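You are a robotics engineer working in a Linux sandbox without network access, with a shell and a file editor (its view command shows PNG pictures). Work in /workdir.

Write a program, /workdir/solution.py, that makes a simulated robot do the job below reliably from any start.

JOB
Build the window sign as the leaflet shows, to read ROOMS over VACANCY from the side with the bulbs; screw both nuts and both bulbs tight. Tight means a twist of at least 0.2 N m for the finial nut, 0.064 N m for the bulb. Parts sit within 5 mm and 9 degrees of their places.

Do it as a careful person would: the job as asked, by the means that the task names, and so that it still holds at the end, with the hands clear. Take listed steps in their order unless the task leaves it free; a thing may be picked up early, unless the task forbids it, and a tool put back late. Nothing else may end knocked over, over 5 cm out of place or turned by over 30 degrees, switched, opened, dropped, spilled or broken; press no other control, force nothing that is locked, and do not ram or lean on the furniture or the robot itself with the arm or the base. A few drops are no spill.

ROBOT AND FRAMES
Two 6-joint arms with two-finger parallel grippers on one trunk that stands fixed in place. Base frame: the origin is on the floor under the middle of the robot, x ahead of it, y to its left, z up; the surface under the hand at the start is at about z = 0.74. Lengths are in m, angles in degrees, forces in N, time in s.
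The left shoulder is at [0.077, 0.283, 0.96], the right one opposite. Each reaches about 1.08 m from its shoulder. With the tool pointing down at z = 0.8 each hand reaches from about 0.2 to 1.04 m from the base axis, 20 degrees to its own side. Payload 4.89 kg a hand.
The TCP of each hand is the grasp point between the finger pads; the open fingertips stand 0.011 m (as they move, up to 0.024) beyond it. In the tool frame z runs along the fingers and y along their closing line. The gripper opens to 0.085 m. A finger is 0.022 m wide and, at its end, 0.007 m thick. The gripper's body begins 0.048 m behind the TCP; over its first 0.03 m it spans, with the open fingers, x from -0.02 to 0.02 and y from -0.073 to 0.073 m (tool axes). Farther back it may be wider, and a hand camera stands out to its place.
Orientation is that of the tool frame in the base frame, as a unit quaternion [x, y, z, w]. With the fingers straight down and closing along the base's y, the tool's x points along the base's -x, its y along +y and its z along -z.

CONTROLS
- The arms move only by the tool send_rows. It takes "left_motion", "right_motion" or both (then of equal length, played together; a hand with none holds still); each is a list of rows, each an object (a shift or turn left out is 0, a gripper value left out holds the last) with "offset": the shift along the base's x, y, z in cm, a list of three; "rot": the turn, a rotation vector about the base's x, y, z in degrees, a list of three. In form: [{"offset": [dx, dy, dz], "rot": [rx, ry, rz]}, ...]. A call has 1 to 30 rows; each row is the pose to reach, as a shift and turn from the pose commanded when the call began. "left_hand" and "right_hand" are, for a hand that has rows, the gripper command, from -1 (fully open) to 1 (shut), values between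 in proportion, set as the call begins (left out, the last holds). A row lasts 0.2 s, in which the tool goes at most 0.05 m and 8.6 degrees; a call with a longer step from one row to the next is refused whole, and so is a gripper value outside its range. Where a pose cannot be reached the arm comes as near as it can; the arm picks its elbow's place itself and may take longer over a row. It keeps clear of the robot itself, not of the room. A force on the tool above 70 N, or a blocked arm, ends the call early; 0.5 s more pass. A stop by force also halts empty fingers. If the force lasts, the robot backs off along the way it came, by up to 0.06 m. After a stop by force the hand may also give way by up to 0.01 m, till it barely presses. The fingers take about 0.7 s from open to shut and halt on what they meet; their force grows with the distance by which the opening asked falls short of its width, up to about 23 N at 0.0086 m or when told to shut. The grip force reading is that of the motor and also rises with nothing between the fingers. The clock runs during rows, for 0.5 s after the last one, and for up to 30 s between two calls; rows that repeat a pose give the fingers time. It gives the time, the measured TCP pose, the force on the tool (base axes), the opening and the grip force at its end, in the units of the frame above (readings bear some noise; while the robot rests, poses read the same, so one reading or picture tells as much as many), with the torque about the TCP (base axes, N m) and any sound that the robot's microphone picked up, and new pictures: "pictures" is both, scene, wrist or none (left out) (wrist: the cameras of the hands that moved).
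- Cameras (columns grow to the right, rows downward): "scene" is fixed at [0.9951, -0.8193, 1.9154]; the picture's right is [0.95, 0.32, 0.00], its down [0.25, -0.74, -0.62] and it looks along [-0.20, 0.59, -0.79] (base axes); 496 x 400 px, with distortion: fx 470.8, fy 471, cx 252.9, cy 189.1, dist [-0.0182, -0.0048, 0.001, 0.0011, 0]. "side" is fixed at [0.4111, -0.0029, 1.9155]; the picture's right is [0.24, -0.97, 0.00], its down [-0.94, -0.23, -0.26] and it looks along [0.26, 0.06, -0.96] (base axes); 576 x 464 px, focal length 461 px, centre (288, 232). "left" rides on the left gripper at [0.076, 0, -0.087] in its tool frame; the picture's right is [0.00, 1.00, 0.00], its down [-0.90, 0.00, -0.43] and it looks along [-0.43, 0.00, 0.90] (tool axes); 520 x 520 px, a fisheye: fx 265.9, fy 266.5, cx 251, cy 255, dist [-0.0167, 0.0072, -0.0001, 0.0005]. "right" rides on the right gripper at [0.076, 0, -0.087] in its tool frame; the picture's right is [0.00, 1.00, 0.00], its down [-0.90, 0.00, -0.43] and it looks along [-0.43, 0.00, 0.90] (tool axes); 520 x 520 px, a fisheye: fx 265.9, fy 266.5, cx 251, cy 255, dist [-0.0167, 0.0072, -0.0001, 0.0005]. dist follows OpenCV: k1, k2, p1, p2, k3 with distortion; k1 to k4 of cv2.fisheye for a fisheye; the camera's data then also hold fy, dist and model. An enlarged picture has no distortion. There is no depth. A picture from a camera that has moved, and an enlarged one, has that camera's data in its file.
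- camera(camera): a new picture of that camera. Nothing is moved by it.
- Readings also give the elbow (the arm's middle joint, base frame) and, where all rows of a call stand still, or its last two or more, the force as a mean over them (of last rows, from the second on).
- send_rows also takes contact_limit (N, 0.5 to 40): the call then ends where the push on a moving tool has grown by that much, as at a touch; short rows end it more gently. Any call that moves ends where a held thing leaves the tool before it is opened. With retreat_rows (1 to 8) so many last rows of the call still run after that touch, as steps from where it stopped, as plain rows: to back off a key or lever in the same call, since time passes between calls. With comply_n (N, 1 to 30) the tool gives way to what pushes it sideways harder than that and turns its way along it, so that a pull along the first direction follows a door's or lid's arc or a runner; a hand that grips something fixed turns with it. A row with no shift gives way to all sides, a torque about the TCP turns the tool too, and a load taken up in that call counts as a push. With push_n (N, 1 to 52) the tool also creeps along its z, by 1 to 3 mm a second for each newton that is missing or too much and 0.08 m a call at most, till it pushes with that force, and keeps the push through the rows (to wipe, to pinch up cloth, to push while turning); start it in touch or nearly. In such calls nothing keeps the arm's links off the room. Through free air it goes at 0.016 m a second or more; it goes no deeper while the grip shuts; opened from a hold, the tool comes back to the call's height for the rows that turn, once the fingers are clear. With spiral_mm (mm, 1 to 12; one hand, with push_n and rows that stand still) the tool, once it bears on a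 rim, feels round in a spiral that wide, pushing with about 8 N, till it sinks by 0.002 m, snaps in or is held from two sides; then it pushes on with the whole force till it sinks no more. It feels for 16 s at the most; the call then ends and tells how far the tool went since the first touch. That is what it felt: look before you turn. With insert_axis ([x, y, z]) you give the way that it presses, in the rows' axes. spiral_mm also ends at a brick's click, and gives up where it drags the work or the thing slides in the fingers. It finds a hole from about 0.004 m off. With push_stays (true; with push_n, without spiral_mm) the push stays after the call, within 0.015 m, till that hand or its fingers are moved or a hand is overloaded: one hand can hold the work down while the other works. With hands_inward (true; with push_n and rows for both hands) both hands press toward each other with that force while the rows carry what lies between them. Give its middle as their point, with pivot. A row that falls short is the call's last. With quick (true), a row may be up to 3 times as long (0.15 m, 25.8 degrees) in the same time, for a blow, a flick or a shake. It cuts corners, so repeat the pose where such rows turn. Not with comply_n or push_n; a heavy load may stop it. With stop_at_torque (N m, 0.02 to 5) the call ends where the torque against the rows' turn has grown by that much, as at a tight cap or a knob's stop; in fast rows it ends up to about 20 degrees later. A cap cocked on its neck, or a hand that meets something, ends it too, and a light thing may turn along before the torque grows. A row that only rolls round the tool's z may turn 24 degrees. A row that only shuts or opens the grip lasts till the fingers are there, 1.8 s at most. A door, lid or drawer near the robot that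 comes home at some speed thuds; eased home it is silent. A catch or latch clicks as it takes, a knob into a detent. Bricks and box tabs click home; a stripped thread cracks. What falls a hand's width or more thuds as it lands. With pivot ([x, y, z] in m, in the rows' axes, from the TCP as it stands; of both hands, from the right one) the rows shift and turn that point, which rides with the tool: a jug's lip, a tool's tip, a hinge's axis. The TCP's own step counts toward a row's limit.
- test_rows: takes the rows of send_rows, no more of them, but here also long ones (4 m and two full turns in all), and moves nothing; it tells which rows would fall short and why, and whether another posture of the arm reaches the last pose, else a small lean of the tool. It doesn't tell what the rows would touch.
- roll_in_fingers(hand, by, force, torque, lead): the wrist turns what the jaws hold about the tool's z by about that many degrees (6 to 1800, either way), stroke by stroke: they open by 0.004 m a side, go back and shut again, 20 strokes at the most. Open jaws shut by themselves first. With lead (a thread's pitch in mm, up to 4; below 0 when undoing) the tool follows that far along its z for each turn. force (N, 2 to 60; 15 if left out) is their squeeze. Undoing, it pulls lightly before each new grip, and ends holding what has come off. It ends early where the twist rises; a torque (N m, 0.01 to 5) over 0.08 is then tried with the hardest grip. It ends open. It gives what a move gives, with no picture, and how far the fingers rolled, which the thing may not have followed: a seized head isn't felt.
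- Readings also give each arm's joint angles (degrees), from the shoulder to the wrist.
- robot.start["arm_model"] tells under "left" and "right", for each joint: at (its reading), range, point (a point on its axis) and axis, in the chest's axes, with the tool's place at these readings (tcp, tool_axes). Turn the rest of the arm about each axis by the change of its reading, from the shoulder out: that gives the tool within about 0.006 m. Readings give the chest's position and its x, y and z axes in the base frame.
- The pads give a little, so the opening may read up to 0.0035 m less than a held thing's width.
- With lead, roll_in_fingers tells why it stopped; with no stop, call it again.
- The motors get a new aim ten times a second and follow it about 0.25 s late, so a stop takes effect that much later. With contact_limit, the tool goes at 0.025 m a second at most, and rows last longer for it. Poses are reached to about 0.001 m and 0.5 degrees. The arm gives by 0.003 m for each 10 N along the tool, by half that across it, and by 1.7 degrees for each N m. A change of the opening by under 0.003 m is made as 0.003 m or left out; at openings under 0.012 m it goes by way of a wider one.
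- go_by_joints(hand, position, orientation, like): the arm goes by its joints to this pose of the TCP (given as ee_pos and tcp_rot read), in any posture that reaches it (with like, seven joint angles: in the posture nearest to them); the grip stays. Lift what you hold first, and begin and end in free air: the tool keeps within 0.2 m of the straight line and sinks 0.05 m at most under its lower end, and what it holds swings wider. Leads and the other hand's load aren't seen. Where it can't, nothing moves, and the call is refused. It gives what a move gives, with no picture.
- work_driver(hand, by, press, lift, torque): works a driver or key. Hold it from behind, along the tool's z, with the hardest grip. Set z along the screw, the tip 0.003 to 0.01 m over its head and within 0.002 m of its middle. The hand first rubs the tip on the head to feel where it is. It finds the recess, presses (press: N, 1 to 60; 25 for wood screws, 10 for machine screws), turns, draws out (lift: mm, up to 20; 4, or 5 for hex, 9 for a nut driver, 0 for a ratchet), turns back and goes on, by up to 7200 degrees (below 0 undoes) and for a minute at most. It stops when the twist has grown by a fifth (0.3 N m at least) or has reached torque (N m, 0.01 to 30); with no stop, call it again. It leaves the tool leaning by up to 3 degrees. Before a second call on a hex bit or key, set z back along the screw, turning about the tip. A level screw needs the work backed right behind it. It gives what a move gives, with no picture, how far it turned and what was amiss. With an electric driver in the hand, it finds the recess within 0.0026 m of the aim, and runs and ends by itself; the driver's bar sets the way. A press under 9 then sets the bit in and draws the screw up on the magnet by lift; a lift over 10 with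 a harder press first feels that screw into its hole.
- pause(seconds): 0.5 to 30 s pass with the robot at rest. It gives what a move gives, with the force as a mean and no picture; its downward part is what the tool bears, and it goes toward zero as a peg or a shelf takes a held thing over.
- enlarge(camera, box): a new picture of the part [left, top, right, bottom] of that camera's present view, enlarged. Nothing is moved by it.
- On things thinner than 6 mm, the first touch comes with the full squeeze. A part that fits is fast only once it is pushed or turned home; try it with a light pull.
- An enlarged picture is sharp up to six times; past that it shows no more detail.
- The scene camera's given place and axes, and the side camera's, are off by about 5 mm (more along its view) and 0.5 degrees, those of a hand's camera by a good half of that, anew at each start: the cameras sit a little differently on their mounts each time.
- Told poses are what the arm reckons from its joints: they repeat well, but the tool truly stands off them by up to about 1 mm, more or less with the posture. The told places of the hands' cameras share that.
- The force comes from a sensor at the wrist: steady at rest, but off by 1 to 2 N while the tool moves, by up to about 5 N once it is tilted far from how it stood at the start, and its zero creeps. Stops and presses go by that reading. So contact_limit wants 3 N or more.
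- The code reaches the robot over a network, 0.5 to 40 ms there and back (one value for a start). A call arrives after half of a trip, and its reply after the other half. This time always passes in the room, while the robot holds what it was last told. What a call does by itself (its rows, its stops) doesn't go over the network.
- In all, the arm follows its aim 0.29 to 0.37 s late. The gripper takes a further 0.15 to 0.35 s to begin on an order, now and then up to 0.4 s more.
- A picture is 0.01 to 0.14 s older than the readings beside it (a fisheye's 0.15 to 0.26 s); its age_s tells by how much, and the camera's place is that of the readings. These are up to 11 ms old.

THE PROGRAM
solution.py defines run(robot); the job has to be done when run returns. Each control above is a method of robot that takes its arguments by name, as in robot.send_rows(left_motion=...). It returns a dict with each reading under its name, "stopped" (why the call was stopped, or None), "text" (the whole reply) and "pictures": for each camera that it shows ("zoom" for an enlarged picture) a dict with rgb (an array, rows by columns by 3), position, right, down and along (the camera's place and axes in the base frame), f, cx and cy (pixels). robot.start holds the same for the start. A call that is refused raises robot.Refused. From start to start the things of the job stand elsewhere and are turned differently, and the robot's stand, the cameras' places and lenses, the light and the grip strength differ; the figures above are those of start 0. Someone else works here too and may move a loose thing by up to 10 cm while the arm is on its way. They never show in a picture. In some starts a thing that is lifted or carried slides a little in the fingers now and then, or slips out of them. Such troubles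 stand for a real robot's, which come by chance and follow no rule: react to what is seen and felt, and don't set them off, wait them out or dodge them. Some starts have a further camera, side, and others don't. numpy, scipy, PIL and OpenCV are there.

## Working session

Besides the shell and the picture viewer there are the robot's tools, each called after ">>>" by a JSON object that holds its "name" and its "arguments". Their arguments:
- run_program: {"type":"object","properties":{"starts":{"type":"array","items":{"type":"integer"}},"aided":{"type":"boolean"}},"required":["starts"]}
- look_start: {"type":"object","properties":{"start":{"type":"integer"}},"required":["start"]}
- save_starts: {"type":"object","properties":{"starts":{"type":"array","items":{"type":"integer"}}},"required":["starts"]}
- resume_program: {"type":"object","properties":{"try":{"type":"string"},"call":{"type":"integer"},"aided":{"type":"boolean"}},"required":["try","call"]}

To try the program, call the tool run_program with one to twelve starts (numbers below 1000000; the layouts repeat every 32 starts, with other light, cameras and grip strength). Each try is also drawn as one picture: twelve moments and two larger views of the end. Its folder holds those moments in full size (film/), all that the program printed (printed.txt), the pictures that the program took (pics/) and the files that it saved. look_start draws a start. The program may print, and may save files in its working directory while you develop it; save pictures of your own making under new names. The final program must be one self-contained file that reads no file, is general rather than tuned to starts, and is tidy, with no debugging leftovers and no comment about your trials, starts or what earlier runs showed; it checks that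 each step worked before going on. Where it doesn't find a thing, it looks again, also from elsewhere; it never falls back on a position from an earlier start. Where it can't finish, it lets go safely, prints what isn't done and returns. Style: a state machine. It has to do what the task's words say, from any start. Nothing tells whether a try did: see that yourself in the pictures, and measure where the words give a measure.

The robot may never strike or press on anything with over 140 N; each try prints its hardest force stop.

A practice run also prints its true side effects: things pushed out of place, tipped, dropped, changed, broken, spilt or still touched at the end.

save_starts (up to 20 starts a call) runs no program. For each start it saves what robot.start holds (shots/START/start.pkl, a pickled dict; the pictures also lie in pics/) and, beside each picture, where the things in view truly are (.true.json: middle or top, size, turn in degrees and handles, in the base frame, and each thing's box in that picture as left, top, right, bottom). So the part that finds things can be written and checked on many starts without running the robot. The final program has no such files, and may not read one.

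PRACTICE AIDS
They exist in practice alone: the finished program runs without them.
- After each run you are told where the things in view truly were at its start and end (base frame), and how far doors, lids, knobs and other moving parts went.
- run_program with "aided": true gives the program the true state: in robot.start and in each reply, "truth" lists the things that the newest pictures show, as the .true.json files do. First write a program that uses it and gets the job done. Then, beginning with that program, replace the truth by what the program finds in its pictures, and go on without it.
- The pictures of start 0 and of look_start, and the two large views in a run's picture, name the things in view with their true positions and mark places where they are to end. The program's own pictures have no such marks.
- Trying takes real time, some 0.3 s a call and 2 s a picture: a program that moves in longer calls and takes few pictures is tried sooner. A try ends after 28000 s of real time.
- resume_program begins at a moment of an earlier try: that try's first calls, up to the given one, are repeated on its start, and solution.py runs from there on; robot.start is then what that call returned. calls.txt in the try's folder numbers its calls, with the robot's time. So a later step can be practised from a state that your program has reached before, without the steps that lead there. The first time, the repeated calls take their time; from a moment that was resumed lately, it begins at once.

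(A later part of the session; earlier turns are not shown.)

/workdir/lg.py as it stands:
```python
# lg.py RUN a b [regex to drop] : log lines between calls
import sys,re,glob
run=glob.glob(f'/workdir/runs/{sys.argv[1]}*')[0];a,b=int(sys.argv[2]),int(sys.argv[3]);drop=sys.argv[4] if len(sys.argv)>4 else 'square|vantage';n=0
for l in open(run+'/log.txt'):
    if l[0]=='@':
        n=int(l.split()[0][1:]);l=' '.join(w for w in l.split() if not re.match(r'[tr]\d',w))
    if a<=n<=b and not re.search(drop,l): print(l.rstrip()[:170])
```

```bash
cd /workdir && cat src/f_space.py && cat src/e_motion.py
```

```text
# ---------------------------------------------------------------- room to move

AMPLE = 30.0
ABOVE_LOOSE_THINGS = TABLE + 100.0
SHELF_AND_CHEST = Solids([Solids.row((900, -2000, 1330), (2000, 2000, 2000)),
                          Solids.row((-200, -420, 0), (150, 420, 980))])


class Space:
    """The room that these things, the furniture and the other arm leave to an arm."""

    def __init__(self, things, floor=ABOVE_LOOSE_THINGS):
        self.floor, self.balls = floor, functools.cache(Arm.balls)
        self.solids = solids_of(things)
        self.points = np.vstack([np.zeros((1, 3))] + [thing.hull for thing in things])
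        self.tree = cKDTree(self.points)
        self.wall = max([1130.0] + [thing.middle[0] + 60 for thing in things])

    def gap(self, body, pose):
        """The distance from the things to these solids, which ride on the pose."""
        low, high = body.corners.min(0) - AMPLE, body.corners.max(0) + AMPLE
        local = carry(inverse(pose), self.points)
        near = local[((local > low) & (local < high)).all(1)]
        if not len(near):
            return AMPLE
        around = self.solids.near(carry(pose, (low + high) / 2), length(high - low) / 2)
        return min(body.distance(near).min(), around.distance(carry(pose, body.corners)).min(), AMPLE)

    def room(self, arm, tool, body, floor=TABLE):
        """The least distance of the arm and of the body that rides on its tool; below zero out of reach."""
        posture = arm.solve(tool)
        if posture is None:
            return -AMPLE
        joints, corners = posture[2], carry(tool, body.corners)
        links = np.vstack([np.linspace(a, b, 6) for a, b in zip(joints, joints[1:])])
        middles, radii = self.balls(arm.other)
        clear = min(links[:, 2].min() - TABLE, SHELF_AND_CHEST.distance(links).min(), self.tree.query(links)[0].min(),
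                    (cdist(links, middles) - radii).min()) - 65
        clear = min(clear, corners[:, 2].min() - floor, self.wall - corners[:, 0].max(), corners[:, 0].min() - 200,
                    (cdist(corners, middles) - radii).min())
        return clear if clear < 0 else min(clear, self.gap(body, tool))

    def route(self, arm, goal):
        """Poses that lead up from where the hand is, across, and down to the goal; None if there is no free way."""
        body, ends = arm.body, (arm.aim, goal)
        needed = min([self.room(arm, pose, body) for pose in ends] + [8.0]) - 2.0

        def free(one, two, floor=TABLE, margin=needed):
            return all(self.room(arm, pose, body, floor) > margin for pose in arm.straight(one, two, 20.0))

        def lifted(pose, extra, share=1.0):
            return shifted(pose, share * max(self.floor + extra - carry(pose, body.corners)[:, 2].min(), 0) * Z)

        def risen(pose):
            ups = (lifted(pose, 20, share) for share in (1, 0.7, 0.4))
            return next((up for up in ups if arm.solve(up) and free(pose, up)), pose)

        def aloft(up, extra, inward):
            way = unit((arm.shoulder - up[:3, 3]) * (1, 1, 0))
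            for aside, bearing in [(0, 0), *itertools.product((40, 90), (0, 45, -45, 90, -90, 180))]:
                top = shifted(lifted(up, extra), inward * way + aside * turn(bearing * Z) @ way)
                if self.room(arm, top, body, self.floor - 15) > 15 and free(up, top):
                    return top
            return None

        ups = [risen(pose) for pose in ends]
        for inward, extra in itertools.product((0, 120, 250), (20, 50, 90, 140, 200)):
            one, two = (aloft(up, extra, inward) for up in ups)
            if one is not None and two is not None and free(one, two, self.floor - 15, 15.0):
                stops = [arm.aim, ups[0], one, two, ups[1], goal]
                return [pose for a, b in zip(stops, stops[1:]) if not np.allclose(a, b) for pose in arm.straight(a, b)]
        return None

    def viewpoints(self, arm, points, toward, distance):
        """Tool poses that show the points, best first: the camera lies from them nearest to a direction."""
        centre, now = points.mean(0), yaw_and_lean(arm.aim)[0]
        probes = points[::len(points) // 24 + 1]
        options = []
        for yaw, slant, scale in grid(np.arange(0, 360, 20), (-36, -24, -12, 0, 12, 24, 36, 48, 60), (1.0, 0.8, 1.2)):
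            pose = arm.watching(centre, distance * scale, yaw, slant)
            eye, posture = carry(pose, CAMERA[:3, 3]), arm.solve(pose)
            if posture is not None and posture[0] > 20 and abs(posture[1]) < 160:
                cost = (angle(eye - centre, toward) + 0.15 * angle(pose[:3, 2], -Z) + 40 * abs(scale - 1)
                        + 0.02 * abs((yaw - now + 180) % 360 - 180) + 0.1 * max(-arm.side * eye[1] - 100, 0))
                options.append((cost, eye, pose))
        options.sort(key=lambda option: option[0])
        cover = Solids(self.solids.rows[self.solids.gaps(probes).mean(1) > 0])
        if arm.other.load:
            cover = Solids.join([cover, hand_solids(round(arm.other.width)).moved(arm.other.aim)])
        chosen = []
        for cost, eye, pose in options:
            if len(chosen) >= 3 and cost > sorted(score for score, _ in chosen)[2]:
                break
            if self.room(arm, pose, arm.body, self.floor - 15) > 20:
                chosen.append((cost + 100 * cover.hide(probes, eye).mean(), pose))
        return sorted(chosen, key=lambda option: option[0])[:3]


# ---------------------------------------------------------------- the arms

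DOWN = np.diag([-1.0, 1.0, -1.0])
UPPER_ARM, FOREARM, WRIST_OFFSET, WRIST_LINK, TOOL_LENGTH = 425.0, 392.0, 134.0, 100.0, 242.0
OPEN = 85.0


class Setback(Exception):
    """A step did not go as planned."""


def tool_rotation(yaw, lean=(0, 0, 0)):
    """The hand pointing down, turned about the vertical and then leant by a rotation vector."""
    return turn(lean) @ turn(yaw * Z) @ DOWN


def yaw_and_lean(pose):
    lean = swing(-Z, pose[:3, 2])
    return heading((turn(-lean) @ pose[:3, :3] @ DOWN)[:, 0]), lean


class Arm:
    """One arm with its gripper and camera; readings is shared by both and holds the newest reply."""

    def __init__(self, robot, name, readings):
        self.robot, self.name, self.readings = robot, name, readings
        self.side = 1 if name == 'left' else -1
        self.shoulder = 1000 * np.add(readings['chest position'], robot.start['arm_model'][name]['point'][0])
        self.fisheye, self.lens = robot.start['pictures'][name], Lens()
        self.aim, self.rest, self.other = self.pose, frame((400, 560 * self.side, 1100), DOWN), None
        self.load, self.grasp, self.span, self.slid, self.likeness = None, None, 0.0, False, 1.0

    def reading(self, key):
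        return np.array(self.readings[f'{self.name}_{key}'], float)

    @property
    def pose(self):
        return frame(1000 * self.reading('ee_pos'), Rotation.from_quat(self.reading('tcp_rot')).as_matrix())

    @property
    def width(self):
        return 1000 * float(self.reading('gripper_width'))

    @property
    def body(self):
        """The hand with what it holds, in the tool frame."""
        load = [self.load.shape.solids.moved(self.grasp)] if self.load else []
        return Solids.join([hand_solids(round(self.width))] + load)

    @property
    def holds(self):
        """Whether the fingers still have their load between them."""
        return self.width > 0.6 * self.span

    def take(self, load, tool):
        """Note a load that has just been gripped by a tool pose in the load's frame."""
        self.load, self.grasp, self.span, self.slid, self.likeness = load, inverse(tool), self.width, False, 1.0

    def balls(self):
        """Middles and radii of balls that wrap the arm where it waits: at rest, or where it is if it holds a thing."""
        tool = self.aim if self.load else self.rest
        joints = np.vstack([carry(tool, -120 * Z), (self.solve(tool) or self.solve(self.rest))[2], self.shoulder])
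        links = np.vstack([np.linspace(a, b, 6) for a, b in zip(joints, joints[1:])])
        corners = carry(tool, self.body.corners)
        held = carry(tool @ self.grasp, self.load.shape.skin[::9]) if self.load else corners[:1]
        return np.vstack([links, corners, held]), np.r_[np.full(len(links), 70), np.full(len(corners) + len(held), 30)]

    def solve(self, pose):
        """The elbow's bend, the wrist's roll and the arm's joints as points; None if out of reach."""
        wrist = pose[:3, 3] - TOOL_LENGTH * pose[:3, 2] - self.shoulder
        span = np.hypot(wrist[0], wrist[1])
        if span < 260:
            return None
        bearing = np.arctan2(wrist[1], wrist[0]) + np.arcsin(self.side * WRIST_OFFSET / span)
        out, across = np.array([np.cos(bearing), np.sin(bearing), 0]), np.array([-np.sin(bearing), np.cos(bearing), 0])
        local = np.array([out, across, Z]) @ pose[:3, :3] @ DOWN
        pitch, roll = np.arctan2(local[0, 2], local[2, 2]), np.degrees(np.arctan2(local[1, 0], local[1, 1]))
        inner = wrist - WRIST_LINK * (np.cos(pitch) * out - np.sin(pitch) * Z)
        forearm_end = inner + self.side * WRIST_OFFSET * across
        cosine = (forearm_end @ forearm_end - UPPER_ARM ** 2 - FOREARM ** 2) / (2 * UPPER_ARM * FOREARM)
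        if not -0.85 < cosine < 0.98 or abs(local[1, 2]) > 0.94 or abs(pitch) > 1.5 or abs(roll) > 170:
            return None
        bend = np.arccos(cosine)
        rise = (np.arctan2(forearm_end @ out, forearm_end[2])
                - np.arctan2(FOREARM * np.sin(bend), UPPER_ARM + FOREARM * cosine))
        elbow = UPPER_ARM * (np.sin(rise) * out + np.cos(rise) * Z)
        return np.degrees(bend), roll, self.shoulder + np.array([wrist, inner, forearm_end, elbow])

    def straight(self, start, goal, step=40.0, sweep=8.0):
        """Poses along a straight line, with the wrist turning the way that its joint allows."""
        (yaw, lean), (goal_yaw, goal_lean) = yaw_and_lean(start), yaw_and_lean(goal)
        change = (goal_yaw - yaw + 180) % 360 - 180
        ends = self.solve(start), self.solve(goal)
        if None not in ends:
            bearings = [heading(joints[2] - self.shoulder) + roll for _, roll, joints in ends]
            change += 360 * round((bearings[1] - bearings[0] - change) / 360)
        way, tilt = goal[:3, 3] - start[:3, 3], goal_lean - lean
        count = int(max(length(way) / step, (abs(change) + length(tilt)) / sweep)) + 1
        return [frame(start[:3, 3] + way * share, tool_rotation(yaw + change * share, lean + tilt * share))
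                for share in np.arange(1, count + 1) / count]

    def call(self, control, **arguments):
        """Work a control of the robot and keep its readings; a refusal is a setback."""
        try:
            reply = getattr(self.robot, control)(**arguments)
        except self.robot.Refused as refusal:
            raise Setback(str(refusal)) from refusal
        self.readings.update(reply)
        return reply

    def follow(self, poses, width=None, **options):
        """Send the poses as rows; gives the reason if the arm was stopped on the way."""
        if width is not None:
            options[f'{self.name}_hand'] = float(np.clip(1 - 2 * width / OPEN, -1, 1))
        while poses:
            part, poses = poses[:20], poses[20:]
            options[f'{self.name}_motion'] = [{'offset': ((pose[:3, 3] - self.aim[:3, 3]) / 10).tolist(),
                                               'rot': turn_of(pose @ inverse(self.aim)).tolist()} for pose in part]
            stopped = self.call('send_rows', **options)['stopped']
            self.aim = part[-1]
            if stopped or length(self.aim[:3, 3] - self.pose[:3, 3]) > 3:
                self.aim = self.pose
                poses = poses and self.straight(self.aim, poses[0]) + poses[1:]
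            if stopped:
                return stopped
        return None

    def move(self, goal, step=40.0, rest=0, **options):
        """Go straight to the goal in rows of at most a step, and stay there for some rows more."""
        return self.follow(self.straight(self.aim, goal, step) + [goal] * rest, **options)

    def grip(self, width, rows=5):
        return self.follow([self.aim] * rows, width)

    def look(self, points, margin=6.0):
        """An enlarged picture that holds the points with a margin round them."""
        camera = self.pose @ self.lens.mount
        local = carry(inverse(camera), np.reshape(points, (-1, 3)))
        off_axis = np.radians(np.minimum(angle(local, Z), 42))
        pixels = unit(local[:, :2]) * off_axis[:, None] * self.fisheye['f'] + (self.fisheye['cx'], self.fisheye['cy'])
        low, high = pixels.min(0), pixels.max(0)
        half = np.clip((high - low).max() / 2 + margin * self.fisheye['f'] / length(local).mean(), 43, 170)
        size = np.array(self.fisheye['rgb'].shape[1::-1])
        centre = np.clip((low + high) / 2, half + 40, size - half - 40)
        box = [int(edge) for edge in np.r_[centre - half, centre + half]]
        return View(self.call('enlarge', camera=self.name, box=box)['pictures']['zoom'], self.lens, self.width)

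    def watching(self, point, distance, yaw, slant, lead=12.0):
        """The tool pose whose camera sees the point from a distance, slanted off the vertical toward a heading."""
        rotation = turn(yaw * Z) @ turn((CAMERA_LEAN - lead - slant) * Y) @ DOWN
        sight = turn(yaw * Z) @ turn(-slant * Y) @ -Z
        return frame(point - distance * sight - rotation @ CAMERA[:3, 3], rotation)
```

```bash
cd /workdir && cat dev/p2.py; cat dev/dbg.py 2>/dev/null | head -80; ls dev; ls runs/034_start165 | grep -v jpg | head -20
```

```text
import sys;sys.path.insert(0,'/workdir')
from dv import *
import dv
src=open('/workdir/dev/wrap.py').read();exec(src[src.index('def _load'):src.index('_STATES={}')])
class R: pass
def load(run,call):
    r=R();run=glob.glob(f'/workdir/runs/{run}*')[0];r.start=pickle.load(open(run+'/start.pkl','rb'));S=pickle.load(open(run+'/states.pkl','rb'))
    if isinstance(call,str): call=next(k for k in sorted(S) if S[k]['part'] is not None and S[k]['things'][S[k]['part']][0]==call and S[k]['state'] in('pick','plan','examine'))
    d=S[call];r.start.update(d['readings']);job=Job(r);_load(job,d)
    job.close_look=lambda *a:[]
    return job
def show(job):
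    t=time.time()
    try: st=job.plan().__name__
    except Setback as e: st=str(e)
    m=job.move
    s=f'{st} {time.time()-t:.0f}s '
    if st=='pick': s+=f'{job.part.kind} {m.arm.name[0]} w{m.grip.width:.0f} c{m.cost:.0f} seat={job.seat} lean {length(yaw_and_lean(m.start@m.grip.tool)[1]):.0f}'+(f'>{length(yaw_and_lean(m.goal@m.grip.tool)[1]):.0f} tilt>{tilt_of(m.goal):.0f}' if m.goal is not None else ' across')
    return st,s
if __name__=='__main__':
    for k in PINCHES: t=time.time();print(k,len(grips(k)),round(time.time()-t,1),end='; ')
    print()
    job=load('024_start35',456);print(show(job)[1])
    rng=np.random.default_rng(int(sys.argv[2]))
    for kind in sys.argv[3:]:
        for rest in rests_of(kind)+([resting('tile',180*X)] if kind=='tile' else []):
            job=load(sys.argv[1],kind);part=job.part
            for _ in range(200):
                pose=frame((rng.uniform(520,950),rng.uniform(-450,450),0),turn(rng.uniform(0,360)*Z))@rest
                if Space(job.but(part)).gap(part.shape.solids,pose)>0.5: break
            part.pose=pose;print(kind,turn_of(rest).round(),part.middle.round(),'gap',round(Space(job.but(part)).gap(part.shape.solids,pose)))
            for step in range(4):
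                job.part=part;st,s=show(job);print('    ',s)
                if st!='pick' or job.seat: break
                job.part.pose=job.move.goal
base.py
c1.py
c2.py
dims.py
drop.py
e1.py
e10.py
e11.py
e12.py
e2.py
e3.py
e4.py
e5.py
e6.py
e7.py
e8.py
e9.py
lib.py
m1.py
m2.py
m3.py
m4.py
m5.py
m6.py
p1.py
p2.py
s1.py
s2.py
s3.py
s4.py
sv.py
t_g.py
t_pil.py
t_rail.py
wrap.py
x_roll.py
calls.txt
film
film.png
log.txt
pics
printed.txt
solution.py
start.pkl
states.pkl
zooms.txt
```

View /workdir/runs/034_start165/film.png

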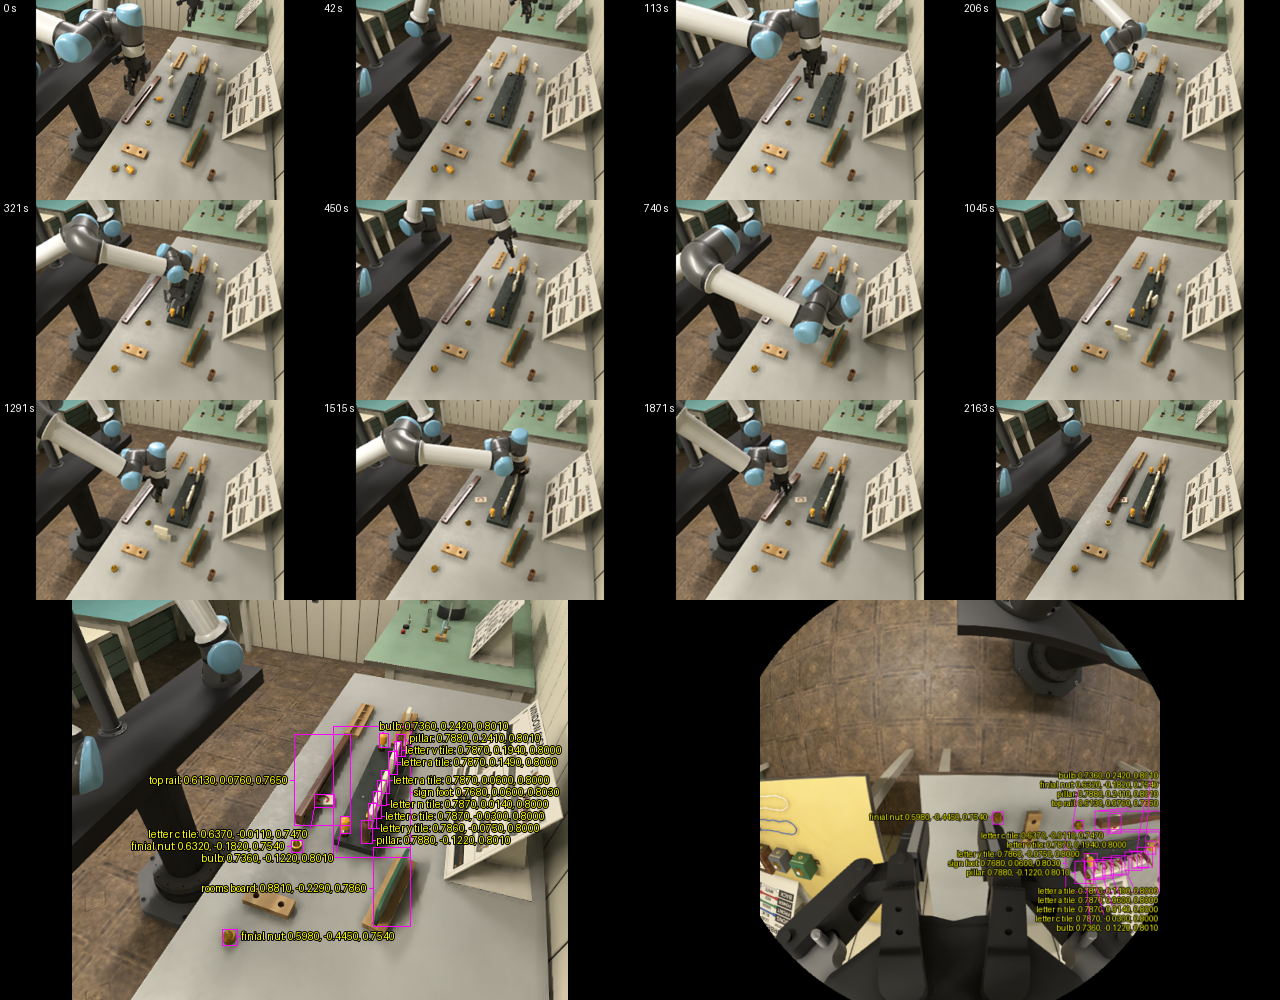

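```bash
cd /workdir && python lg.py 034_start165 160 342 'square|vantage|sight|lowered|peck|deliver|approach|refit|choose' | cut -c1-150 | grep -v '^  regard.* 0\.9[0-9] 0\.9[0-9]' | head -120
```

```text
@163 p57 set_down tile
@172 p59 examine tile
  read C [0 0 0] 0.47 0.22
@176 p61 plan tile C
  plan left tile C 2.14 pick (-30.38,[0 -0 0]) place [787.89 103.14 767.36] (89.99,[-0.01 -0 0]) [0 0 36]
@176 p61 pick tile C
  shut 13.70 [-0.5 0.5 0.7] 26.80
@189 p65 insert tile C
  height 0.55
@198 p68 inspect tile C
  gauge tile C [0.25 0.24 1.03] [0.19 -0.01 0.06] 0.95
@201 p70 examine tile
  read V [0 0 0] 0.51 0.11
@205 p72 plan tile V
  plan left tile V 3.36 pick (-87.02,[-0 -0 0]) place [788.52 195.78 767.04] (-90.03,[-0.01 -0 0]) [0 0 36]
@205 p72 pick tile V
  shut 13.70 [-0.3 0.1 1.3] 27.10
@217 p76 insert tile V
  regard [-0.02 -0.01 0.02] [0 0.03 -0] 0.87 0.87 13.70
  height 0.83
@226 p79 inspect tile V
  gauge tile V [-0.02 -0.63 0.37] [0.02 -0.07 0.08] 0.95
@229 p81 examine tile
  read A [0 0 0] 0.67 0.10
@233 p83 plan tile A
  plan right tile A 2.14 pick (75.05,[-0 -0 0]) place [788.74 60.23 766.91] (90.00,[-0.02 -0 0]) [0 0 36]
@233 p83 pick tile A
  shut 13.70 [0 0.1 0.8] 26.60
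  SOUND (heard: thud)
  TRUE 245 letter a tile [670 53 747] -139.00 90
  note DROP tile A [745.9 -4.89 892.3]
@246 p85 recover tile A
  gone ()
  short of tile (([687 34 772],0.34),([687 53 778],0.31),([667 36 772],0.30))
  found tile [669.33 53.35 747.05] [86.51 30.97 33.33] 0.87 T[-0.7 0.4 0] -139/90
  found tile [906.28 214.22 788] [0 0 3.51] 0.57 T[-11.7 -10.8 16] -180/0
  found tile [993.43 81.91 826.48] [-29.57 -131.64 -112.87] 0.55 T[75.4 -75.1 54.5] -102/0
  found tile [669.56 52.89 746.2] [85.78 32.13 32.13] 0.98 T[-0.4 -0.1 -0.8] -139/90
@264 p92 examine tile
  read A [0 0 0] 0.00 0.00
  read A [0 0 0] 0.00 0.00
@270 p95 plan tile
  plan right None 137.24 pick (131.07,[22.62 19.71 -0]) place [737 -240 740] (-90.00,[60 -0 0]) [0 3.46 16]
@270 p95 pick tile
  shut 40.10 [-0.7 -0.9 1.9] 26.30
@279 p97 set_down tile
@290 p99 examine tile
  read A [0 180 0] 0.77 0.06
@294 p101 plan tile A
  note plan B (right,13.00,90.00) 180.00
@294 p101 pick tile A
  shut 13.70 [-0.4 -2.1 0.5] 26.40
@303 p103 set_down tile A
@312 p105 examine tile A
  read A [0 0 0] 0.67 0.08
@316 p107 plan tile A
  plan right tile A 104.65 pick (0.11,[-0.06 30 0]) place [788.74 150.23 766.89] (90.00,[59.98 0 -0]) [3.46 0 46]
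@316 p107 pick tile A
  shut 12.00 [-0.7 -2.3 1] 26.90
@329 p111 insert tile A
  regard [-0.05 0.01 -0.09] [-0 0.01 0] 0.80 0.80 12.00
  regard [-0.01 0 -0.01] [-0 0 0] 0.75 0.75 12.00
  regard [-0.7 0 -0.68] [-0 0.09 0] 0.75 0.75 12.00
  height 14.55
  regard [0.07 -0 0.07] [-0 -0.01 0] 0.09 0.09 12.00
```

```bash
cd /workdir && grep -n "def hand_solids" -A32 src/b_shapes.py; cat dev/wrap.py | head -90
```

```text
236:def hand_solids(width):
237-    """Fingers, links, body, camera and wrist in the tool frame; the first two are the pads."""
238-    tip, gap = tip_reach(width), width / 2
239-    sided = [((-11, gap, tip - 37.5), (11, gap + 7, tip)),
240-             ((-8, gap + 7, tip - 40), (8, gap + 14.5, tip - 6.5)),
241-             ((-16, gap + 0.5, tip - 56), (16, gap + 30, tip - 37.5)),
242-             ((-19.5, min(gap, 10), -96), (19.5, 66 + width / 12, tip - 56 - (85 - width) / 6)),
243-             ((-19.5, gap + 0.5, -70), (19.5, gap + 42 - width / 7, tip - 50))]
244-    rows = [Solids.row(np.multiply(low, (1, side, 1)), np.multiply(high, (1, side, 1)))
245-            for low, high in sided for side in (-1, 1)]
246-    rows += [Solids.row((-19, -41, -105), (19, 41, -48)), Solids.row((-55, -14, -121), (-30, 14, -82)),
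247-             Solids.row((-41, -41, -312), (41, 41, -100), True), Solids.row((35, -15, -124), (98, 15, -81))]
248-    return Solids(rows)
249-
250-


# ---- dev wrapper
import pickle, time, traceback, os
np.set_printoptions(precision=2, suppress=True, linewidth=250)
_LOG=[];_T0=time.time()
def _fmt(a):
    if isinstance(a,(float,np.floating)): return f'{a:.2f}'
    if isinstance(a,(tuple,list)): return '('+','.join(_fmt(b) for b in a)+')'
    if isinstance(a,np.ndarray): return _fmt(a.item()) if a.ndim==0 else '['+' '.join(f'{b:.2f}'.rstrip('0').rstrip('.') for b in a.ravel())+']'
    return str(a)
def dbg(*a):
    with open('log.txt','a') as f: f.write(' '.join(_fmt(b) for b in a)+'\n')
_print=print
def print(*a):
    dbg('!!',*a);_print(f'[{_Count.n}]',*[str(b)[:150] for b in a])
class _Count:
    n=0;pics=0
    def __init__(s,robot): s.__dict__['r']=robot
    def __getattr__(s,k):
        v=getattr(s.r,k)
        if k in('start','Refused'): return v
        def f(**kw):
            _Count.n+=1
            if k=='enlarge': _Count.pics+=1;open('zooms.txt','a').write(f"{_Count.pics} {kw['camera']} {_LAST.get(kw['camera']+'_gripper_width',0.085)}\n")
            r=v(**kw)
            if 'sound' in r.get('text','') or 'thud' in r.get('text',''): dbg('  SOUND',[l for l in r['text'].split('\n') if 'sound' in l or 'thud' in l])
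            if r.get('truth'):
                tr=r['truth'];_TRUTH[:]=tr['things'] if isinstance(tr,dict) else tr
                for t in _TRUTH:
                    c=1000*np.array(t['centre']);old=_SEEN.setdefault(t['name'],[])
                    if not any(length(c-o)<4 for o in old):
                        if _Count.n>60 and c[2]<790 and min(length(c-1000*np.array(_LAST.get(h+'_ee_pos',(0,0,0)))) for h in('left','right'))>75: dbg('  TRUE',_Count.n,t['name'],c,t['yaw'],t['tilt'])
                        old.append(c)
            _LAST.update({k:v for k,v in r.items() if k.endswith(('ee_pos','gripper_width'))})
            return r
        return f
_TRUTH=[];_SEEN={};_LAST={}
def dbg_view(tag,view,shape,pose,others):
    im=view.rgb.astype(np.uint8).copy();t=Trace(shape,pose,view,others,0.5)
    for p,o,f in zip(t.pixels,t.offset,t.found):
        q=np.round(p).astype(int);im[q[1]:q[1]+2,q[0]:q[0]+2]=(0,255,0) if abs(o)<t.slack and f>.3 else (255,0,255)
    cv2.imwrite(f'ov{_Count.pics:04d}{tag}.jpg',im[:,:,::-1],[1,80])
_NAMES={'foot':'foot','tile':'tile','bulb':'bulb','nut':'nut','pillar':'pillar','rail':'rail','board':'board'}
def tru(thing):
    try:
        c=[t for t in _TRUTH if _NAMES.get(thing.kind,thing.kind) in t['name']]
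        if not c: return ''
        t=min(c,key=lambda t:length(1000*np.array(t['centre'])-thing.middle))
        return 'T'+_fmt((thing.middle-1000*np.array(t['centre'])).round(1))+f" {t['yaw']:.0f}/{t['tilt']}"
    except Exception as e: return repr(e)
def _dump(job,state):
    ix=lambda t:job.things.index(t) if t in job.things else None
    sx=lambda s:job.seats.index(s) if s else None
    m=job.move
    return dict(state=state.__name__,pics=_Count.pics,things=[(t.kind,t.pose,t.letter,sx(t.seat),t.setbacks) for t in job.things],seats=[(ix(s.part),s.done) for s in job.seats],
      homes=[t.home for t in job.things],slid=[(a.slid,a.span,a.likeness) for a in job.arms],arms=[(a.lens.mount,a.lens.cast,a.aim,ix(a.load),a.grasp) for a in job.arms],arm=job.arms.index(job.arm),table=job.table,part=ix(job.part),seat=sx(job.seat),
      move=m and (m.cost,job.arms.index(m.arm),m.start,tuple(m.grip),m.goal),
      plain={k:v for k,v in job.__dict__.items() if k in('goal','surveys','attempts','setbacks','calibrated')},readings={k:v for k,v in job.arm.readings.items() if k not in('pictures',)})
def _load(job,d):
    job.things=[]
    for k,p,l,s,n in d['things']:
        t=Thing(k,p);t.letter,t.seat,t.setbacks=l,None if s is None else job.seats[s],n;job.things.append(t)
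    for t,h in zip(job.things,d.get('homes',[])): t.home=h
    for a,h in zip(job.arms,d.get('slid',[])): a.slid,a.span,a.likeness=h if isinstance(h,tuple) else (h,a.width,1.0)
    th=lambda i:None if i is None else job.things[i]
    for s,(p,dn) in zip(job.seats,d['seats']): s.part,s.done=th(p),dn
    for a,(m,c,aim,l,g) in zip(job.arms,d['arms']): a.lens.mount,a.lens.cast,a.aim,a.load,a.grasp=m,c,aim,th(l),g
    job.arm,job.table,job.part,job.seat=job.arms[d['arm']],d['table'],th(d['part']),None if d['seat'] is None else job.seats[d['seat']]
    m=d['move'];job.move=m and Move(m[0],job.arms[m[1]],m[2],Grip(*m[3]),m[4]);job.__dict__.update(d['plain'])
    return getattr(job,{'insert':'deliver','approach':'deliver','pick':'examine','plan':'examine','draw_out':'examine'}.get(d['state'],d['state']))
_STATES={}
class _Halt(Exception): pass
def dbg_state(job,state):
    dbg(f'@{_Count.n} p{_Count.pics} t{job.arm.readings["time_s"]:.0f} r{time.time()-_T0:.0f}',state.__name__,job.part.kind if job.part else '',job.part.letter or '' if job.part else '')
    _STATES[_Count.n]=_dump(job,state);pickle.dump(_STATES,open('states.pkl','wb'))
    if HALT and HALT(job,state.__name__): raise _Halt
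_run=run
def run(robot):
    robot=_Count(robot)
    try:
        if not RESUME:
            pickle.dump(robot.start,open('start.pkl','wb'));_run(robot)
        else:
            folder,call=RESUME;d=pickle.load(open(f'/workdir/runs/{folder}/states.pkl','rb'))[call];_Count.n=call;_Count.pics=d.get('pics',0);open('offset.txt','w').write(str(_Count.pics))
            st=pickle.load(open(f'/workdir/runs/{folder}/start.pkl','rb'));pickle.dump(st,open('start.pkl','wb'))
            robot.start.update({**st,**d['readings']})
            job=Job(robot);state=_load(job,d)
            (EXPERIMENT or Job.run)(job,state);print('done',[str(s) for s in job.seats if not s.done])
    except _Halt: print('halted')
```

```bash
cd /workdir && cat src/d_search.py
```

```text
# ---------------------------------------------------------------- finding things

HOLDERS = ('rack', 'stand', 'holder')

# How deep one kind may reach into the solids of another; the wooden holders are easily taken for each other.
NESTING = {frozenset(pair): np.inf for pair in itertools.product(('tile', 'board', 'bulb'), HOLDERS)}
NESTING[frozenset(('tile', 'foot'))] = 8.0


class Thing:
    """Something on the table or, once it has a seat, on the foot."""

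    def __init__(self, kind, pose):
        self.kind, self.shape, self.pose = kind, SHAPES[kind], pose
        self.letter, self.seat, self.home, self.setbacks, self.moves = None, None, None, 0, 0

    @property
    def solids(self):
        return self.shape.solids.moved(self.pose)

    @property
    def hull(self):
        return carry(self.pose, self.shape.hull)

    @property
    def middle(self):
        return carry(self.pose, self.shape.middle)


def solids_of(things):
    return Solids.join([thing.solids for thing in things])


def resting(kind, rotation=(0, 0, 0), height=0.0):
    """The pose of a thing that is turned so and has its middle over the origin and its lowest point at a height."""
    shape, pose = SHAPES[kind], frame(rot=turn(rotation))
    middle = carry(pose, shape.middle)
    return shifted(pose, (-middle[0], -middle[1], TABLE + height - carry(pose, shape.hull)[:, 2].min()))


# How each kind is looked for: as it is laid out, and then also as it may have fallen.
LAID_OUT = {kind: [resting(kind)] for kind in SHAPES}
LAID_OUT.update(tile=[resting('tile'), resting('tile', height=6)], board=[resting('board', height=8)],
                bulb=[resting('bulb', 92 * X)])
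SIDES = {'tile': (0 * X, 90 * X, 90 * Y), 'pillar': (0 * X, 90 * X), 'bulb': (92 * X,), 'nut': (0 * X, 90 * X, 128 * X),
         'rail': (0 * X, 90 * X, 180 * X), 'board': (0 * X, 90 * X)}
LEANING = {'tile': (45 * X, 45 * Y), 'pillar': (50 * X,), 'bulb': (55 * X, 125 * X), 'nut': (),
           'rail': (6 * Y, 15 * Y), 'board': (20 * X, 55 * X)}
PERCHES = {'tile': (92,), 'pillar': (), 'bulb': (), 'nut': (114,), 'rail': (94, 113), 'board': (114,)}
FALLEN = {kind: [resting(kind, side, height) for side in sides for height in (0, 16, FOOT_TOP) + PERCHES[kind]]
          + [resting(kind, side, height) for side in LEANING[kind] for height in (0, FOOT_TOP)]
          for kind, sides in SIDES.items()}


def tilt_of(pose):
    return angle(pose[:3, 2], Z)


def rests_of(kind):
    """Every way in which a part can be put down on the table, the most upright first."""
    sides = {tuple(sign * side + 0) for side in SIDES[kind] for sign in (1, -1)}
    return [resting(kind, side) for side in sorted(sides, key=lambda side: (length(side), side))]


class Votes:
    """For level layers over a patch of the table, the share of the views that show a colour at each spot."""

    def __init__(self, views, low, high, pitch):
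        self.views, self.pitch, self.layers = views, pitch, {}
        xs, ys = (np.arange(a, b, pitch) for a, b in zip(low, high))
        self.spots = grid(xs, ys, [0]).reshape(len(xs), len(ys), 3)

    def layer(self, colour, height):
        if (colour, height) not in self.layers:
            shown, seen = np.zeros((2,) + self.spots.shape[:2], np.float32)
            for view in self.views:
                pixels = view.project(self.spots + height * Z)
                inside = view.inside(pixels)
                seen += inside
                shown[inside] += view.shows(colour, pixels[inside])
            self.layers[colour, height] = shown / (seen + 0.5)
        return self.layers[colour, height]

    def mean(self, colour, points):
        """The mean vote at the points, for each shift of them over the patch."""
        cells, spacing = np.round(points[:, :2] / self.pitch).astype(int), 2.5 * self.pitch
        heights, size, total = np.round(points[:, 2] / spacing) * spacing, np.abs(cells).max(), 0
        for height in np.unique(heights):
            kernel = np.zeros((2 * size + 1, 2 * size + 1), np.float32)
            np.add.at(kernel, tuple(cells[heights == height].T + size), 1 / len(points))
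            total = total + cv2.filter2D(self.layer(colour, height), -1, kernel, borderType=cv2.BORDER_CONSTANT)
        return total

    def score(self, shape, pose):
        """High where the thing's colours are seen on it and its main colour is not seen beside it."""
        skin, normals = carry(pose, shape.skin), shape.skin_normals @ pose[:3, :3].T
        colours = [colour for colour in np.unique(shape.skin_colours) if colour in COLOURS]
        weights = [0.4 if colour in ('brass', 'steel') and colour != shape.colour else 1.0 for colour in colours]
        on = [self.mean(colour, skin[(shape.skin_colours == colour) & (normals[:, 2] > -0.5)]) for colour in colours]
        beside = (skin + 9 * normals)[(shape.skin_colours == shape.colour) & (np.abs(normals[:, 2]) < 0.45)]
        return np.average(on, 0, weights) - (0.7 * self.mean(shape.colour, beside) if len(beside) else 0)

    def proposals(self, shape, rest, yaws):
        """Likely poses of a thing that rests so, with their scores."""
        turned = [frame(rot=turn(yaw * Z)) @ rest for yaw in yaws]
        best, which = np.full(self.spots.shape[:2], -1.0), np.zeros(self.spots.shape[:2], int)
        for index, pose in enumerate(turned):
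            score = self.score(shape, pose)
            best, which = np.maximum(score, best), np.where(score > best, index, which)
        peaks = np.argwhere((best == ndimage.maximum_filter(best, 7)) & (best > 0.08))
        return [(best[i, j], shifted(turned[which[i, j]], self.spots[i, j])) for i, j in peaks]


def colour_share(shape, pose, views, others):
    """How much of the skin that the views should show has the thing's main colour."""
    main = shape.skin_colours == shape.colour
    skin, normals = carry(pose, shape.skin[main]), shape.skin_normals[main] @ pose[:3, :3].T
    shown = []
    for view in views:
        facing = skin[dot(normals, unit(view.eye - skin)) > 0.3]
        facing = facing[::len(facing) // 150 + 1]
        shown.append(view.shows(shape.colour, view.project(facing[view.sees(facing, others)])))
    return np.concatenate(shown).sum() / (sum(map(len, shown)) + 3)


def overlaps(thing, others, leeway=0.0):
    """Whether the thing would cut into the table or into other things."""
    for other in others:
        if length(thing.middle - other.middle) < thing.shape.radius + other.shape.radius:
            depth = NESTING.get(frozenset((thing.kind, other.kind)), 2.5 + leeway * (thing.kind != other.kind))
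            if any(one.solids.distance(np.vstack([two.hull, two.solids.middle])).min() < -depth
                   for one, two in ((thing, other), (other, thing))):
                return True
    return thing.hull[:, 2].min() < TABLE - 5


def hovers(thing, others, by):
    """Whether the thing's lower half is more than so far from the table and from all other things."""
    hull = thing.hull[thing.hull[:, 2] <= thing.middle[2]]
    under = solids_of(others).near(thing.middle, thing.shape.radius + 30)
    return min(hull[:, 2].min() - TABLE, under.distance(hull).min()) > by


def levelled(thing, others):
    """The thing's pose, set flat on the table if it nearly is so and has nothing else to lean on."""
    up, hull = thing.pose[2, :3], thing.hull
    axis = np.abs(up).argmax()
    if thing.kind == 'bulb' or abs(up[axis]) < 0.99 or hull[:, 2].min() > TABLE + 3 or others.distance(hull).min() < 3:
        return thing.pose
    pose = nudged(thing.pose, np.r_[0, 0, 0, swing(thing.pose[:3, axis] * np.sign(up[axis]), Z)], thing.middle)
    return shifted(pose, (TABLE - carry(pose, thing.shape.hull)[:, 2].min()) * Z)


def yaw_steps(shape, rest, spacing):
    """Yaws that move the thing's rim by about the spacing; a single one for a round thing that stands."""
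    if len(shape.sides) and not shape.sides[:, 6].any() and abs(rest[2, 2]) > 0.99:
        return np.zeros(1)
    radius = length(carry(rest, shape.hull)[:, :2]).max()
    return np.linspace(0, 360, int(2 * np.pi * radius / spacing) + 1, endpoint=False)


def confirm(kind, guess, views, known, askew=False):
    """The thing fitted from a rough guess, and how well the views bear it out (0 to 1)."""
    thing = Thing(kind, guess)
    shape, others = thing.shape, solids_of(known).near(thing.middle, thing.shape.radius + 250)
    probes = thing.hull[::len(thing.hull) // 40 + 1]
    merit = [view.sees(probes, others).mean() * view.scale(thing.middle) ** 0.5 for view in views]
    views = [views[index] for index in np.argsort(merit)[::-1][:5] if merit[index] > 0.15]
    if not views:
        return thing, 0.0
    yaws = yaw_steps(shape, shifted(guess, -thing.middle), 2.5)
    yaws = (yaws + 180) % 360 - 180
    turns = yaws[np.argsort(np.abs(yaws))[:9 if kind != 'bulb' else None], None] * Z
    thing.pose = scan(shape, guess, views, others, level_shifts(12 if shape.radius > 60 else 7.5), turns)
    thing.pose, agreement = (tumble(shape, thing.pose, views[:3], others) if askew else
                             fit(shape, thing.pose, views, others, reaches=(2.5, 1.5, 1, 0.7)))
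    return thing, agreement * min(colour_share(shape, thing.pose, views, others) / 0.5, 1.0)


def table_top(views):
    """The near and the far corner of the part of the table on which things can stand."""
    votes = Votes(views, (300, -900), (1400, 900), 6.0)
    patches, _ = ndimage.label(votes.layer('paper', TABLE) > 0.6)
    spots = votes.spots[patches == np.bincount(patches[patches > 0], minlength=1).argmax(), :2]
    return np.percentile(spots, 0.3, 0) + (-20, 40), np.percentile(spots, 99.7, 0) - (50, 40)


def find(kind, count, views, known, rests, low, high, least=0.5):
    """The things of a kind that the views bear out best between two corners, up to a count, beside the known ones."""
    shape, fallen = SHAPES[kind], rests is FALLEN.get(kind)
    votes = Votes(views, low - shape.radius, high + shape.radius, 6.0 if shape.radius > 60 else 3.0)
    proposals = [(score, Thing(kind, pose)) for rest in rests
                 for score, pose in votes.proposals(shape, rest, yaw_steps(shape, rest, 2.5 * votes.pitch))]
    guesses = (thing.pose for _, thing in sorted(proposals, key=lambda proposal: -proposal[0])
               if ((low < thing.middle[:2]) & (thing.middle[:2] < high)).all()
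               and not overlaps(thing, known, 4.0 * fallen) and not hovers(thing, known, 10))
    trials = [confirm(kind, guess, views, known) for guess in itertools.islice(guesses, 2 * count + 3 + len(rests))]
    trials.sort(key=lambda trial: -trial[1])
    if fallen and trials and trials[0][1] < 0.85:
        likely = [thing for thing, quality in trials[:4] if quality > 0.1]
        trials += [confirm(kind, thing.pose, views, known, askew=True) for thing in likely]
    found = []
    for thing, quality in sorted(trials, key=lambda trial: -trial[1]):
        if quality <= least or len(found) == count:
            break
        if not overlaps(thing, known + found) and not hovers(thing, known, 10):
            dbg('  found', kind, thing.middle, turn_of(thing.pose), quality, tru(thing))
            found.append(thing)
    if not found: dbg('  short of', kind, [(t.middle.round(), round(q, 2)) for t, q in sorted(trials, key=lambda trial: -trial[1])[:3]])
    return found


def right_way_round(thing, views, others):
    """Of the thing's pose and its half turns, the one for which most edges speak and fewest against."""
    def evidence(pose):
        good, total = sum(Trace(thing.shape, pose, view, others, 0.5, most=10000).agreement() for view in views)
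        return good - 0.6 * total

    guesses = [spun(thing.pose, thing.shape, 180 * axis) for axis in (X, Y, Z)]
    turned = [fit(thing.shape, guess, views, others, np.ones(6), (1.2, 0.6))[0] for guess in guesses]
    best = max(turned, key=evidence)
    dbg('  round', evidence(thing.pose), [evidence(pose) for pose in turned])
    return best if evidence(best) > evidence(thing.pose) + 0.1 * abs(evidence(best)) + 3 else thing.pose


def is_gone(thing, views, others):
    """Whether the views show the thing's place, and not the thing in it."""
    probes = thing.hull[::len(thing.hull) // 40 + 1]
    views = [view for view in views if view.sees(probes, others).mean() > 0.6]
    return bool(views) and fit(thing.shape, thing.pose, views, others, (3, 3, 0.5, 1, 1, 3), (3, 2, 1))[1] < 0.35


# ---------------------------------------------------------------- reading

def arc(start, end):
    turns = np.radians(np.linspace(start, end, 24))
    return np.c_[12 * np.cos(turns), 15.4 * np.sin(turns)]


def lettering(*strokes):
    """A tile's face with these strokes on it, at four pixels to the millimetre."""
    face = np.zeros((4 * 64, 4 * 64), np.float32)
    cv2.polylines(face, [np.int32(4 * (np.array(stroke) + 32)) for stroke in strokes], False, 1, 23)
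    return face


LETTERS = {'V': lettering([(-11.5, 15), (0, -15.5), (11.5, 15)]),
           'A': lettering([(-11.5, -15.5), (0, 15), (11.5, -15.5)], [(-8, -6.5), (8, -6.5)]),
           'C': lettering(arc(38, 322)),
           'N': lettering([(-11, -15.5), (-11, 15), (11, -15.5), (11, 15)]),
           'Y': lettering([(-11.5, 15), (0, -1), (11.5, 15)], [(0, -1), (0, -15.5)]),
           'O': lettering(arc(0, 360))}
Reading = collections.namedtuple('Reading', 'rank error letter vector drawn')


def spun(pose, shape, vector):
    """The pose after a turn of the thing about its own middle and axes."""
    return pose @ frame(shape.middle) @ frame(rot=turn(vector)) @ frame(-shape.middle)


def face_evidence(pose, spots, colour, views, others):
    """For spots on the two faces of a flat thing: each sighting's spot, line of sight, worth and colour."""
    sightings = [np.zeros((0, 8))]
    for view, side in itertools.product(views, (-1, 1)):
        face, eye = spots * (1, side, 1), carry(inverse(pose), view.eye)
        facing = side * unit(eye - face.mean(0))[1]
        if facing > 0.12:
            face = face[view.sees(carry(pose, face), others)]
            worth = min(facing * view.scale(pose[:3, 3]), 1.0) * facing / len(spots)
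            shown = view.shows(colour, view.project(carry(pose, face)))
            sightings.append(np.c_[face, face - eye, np.full(len(face), worth), shown])
    sightings = np.vstack(sightings)
    return sightings[:, :3], sightings[:, 3:6], sightings[:, 6], sightings[:, 7]


def read_tile(tile, views, others, letters, least=0.35):
    """Turn the tile's pose so that its letter is in front and upright; gives the letter, or None if in doubt."""
    spots = grid(np.arange(-18, 19), [7.7], np.arange(11, 54))
    spots, sights, worth, red = face_evidence(tile.pose, spots, 'red', views, others)
    raised = spots + np.array([0, 0.8, 1.6])[:, None, None] * sights / np.abs(sights[:, 1:2])
    readings = []
    for doubt, vector in enumerate((0 * Z, 180 * Z, 180 * Y, 180 * X)):
        local = (raised - tile.shape.middle) @ turn(vector)
        for letter in sorted(letters):
            drawn = View.sample(LETTERS[letter], 4 * (local[..., ::2] + 32)).max(0) * (local[0, :, 1] < 0)
            error = worth @ np.abs(drawn - red)
            readings.append(Reading(error + 0.02 * doubt * (worth @ drawn + 1e-3), error, letter, vector, drawn))
    _, error, letter, vector, drawn = min(readings, key=lambda reading: reading.rank)
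    lead = min([(rival.error - error) / (worth @ np.abs(drawn - rival.drawn) + 0.005)
                for rival in readings if rival.letter != letter], default=1.0)
    dbg('  read', letter, vector, lead, error / (worth @ drawn + 1e-6))
    if lead < least or error >= 0.8 * worth @ drawn:
        letter, vector = None, min(readings[:2 * len(letters)], key=lambda reading: reading.rank).vector
    tile.pose = spun(tile.pose, tile.shape, vector)
    return letter


def read_board(board, views, others):
    """Turn the board's pose so that its lettering is in front; tells whether a face was seen well enough."""
    spots = grid(np.arange(-75, 76, 2), [4.5], np.arange(22, 49, 2))
    spots, _, worth, pale = face_evidence(board.pose, spots, 'cream', views, others)
    votes = worth * np.sign(spots[:, 1]) * (0.15 - pale)
    if votes.sum() < 0:
        board.pose = spun(board.pose, board.shape, 180 * Z)
    dbg('  board side', votes.sum(), worth.sum())
    return abs(votes.sum()) > 0.02
```

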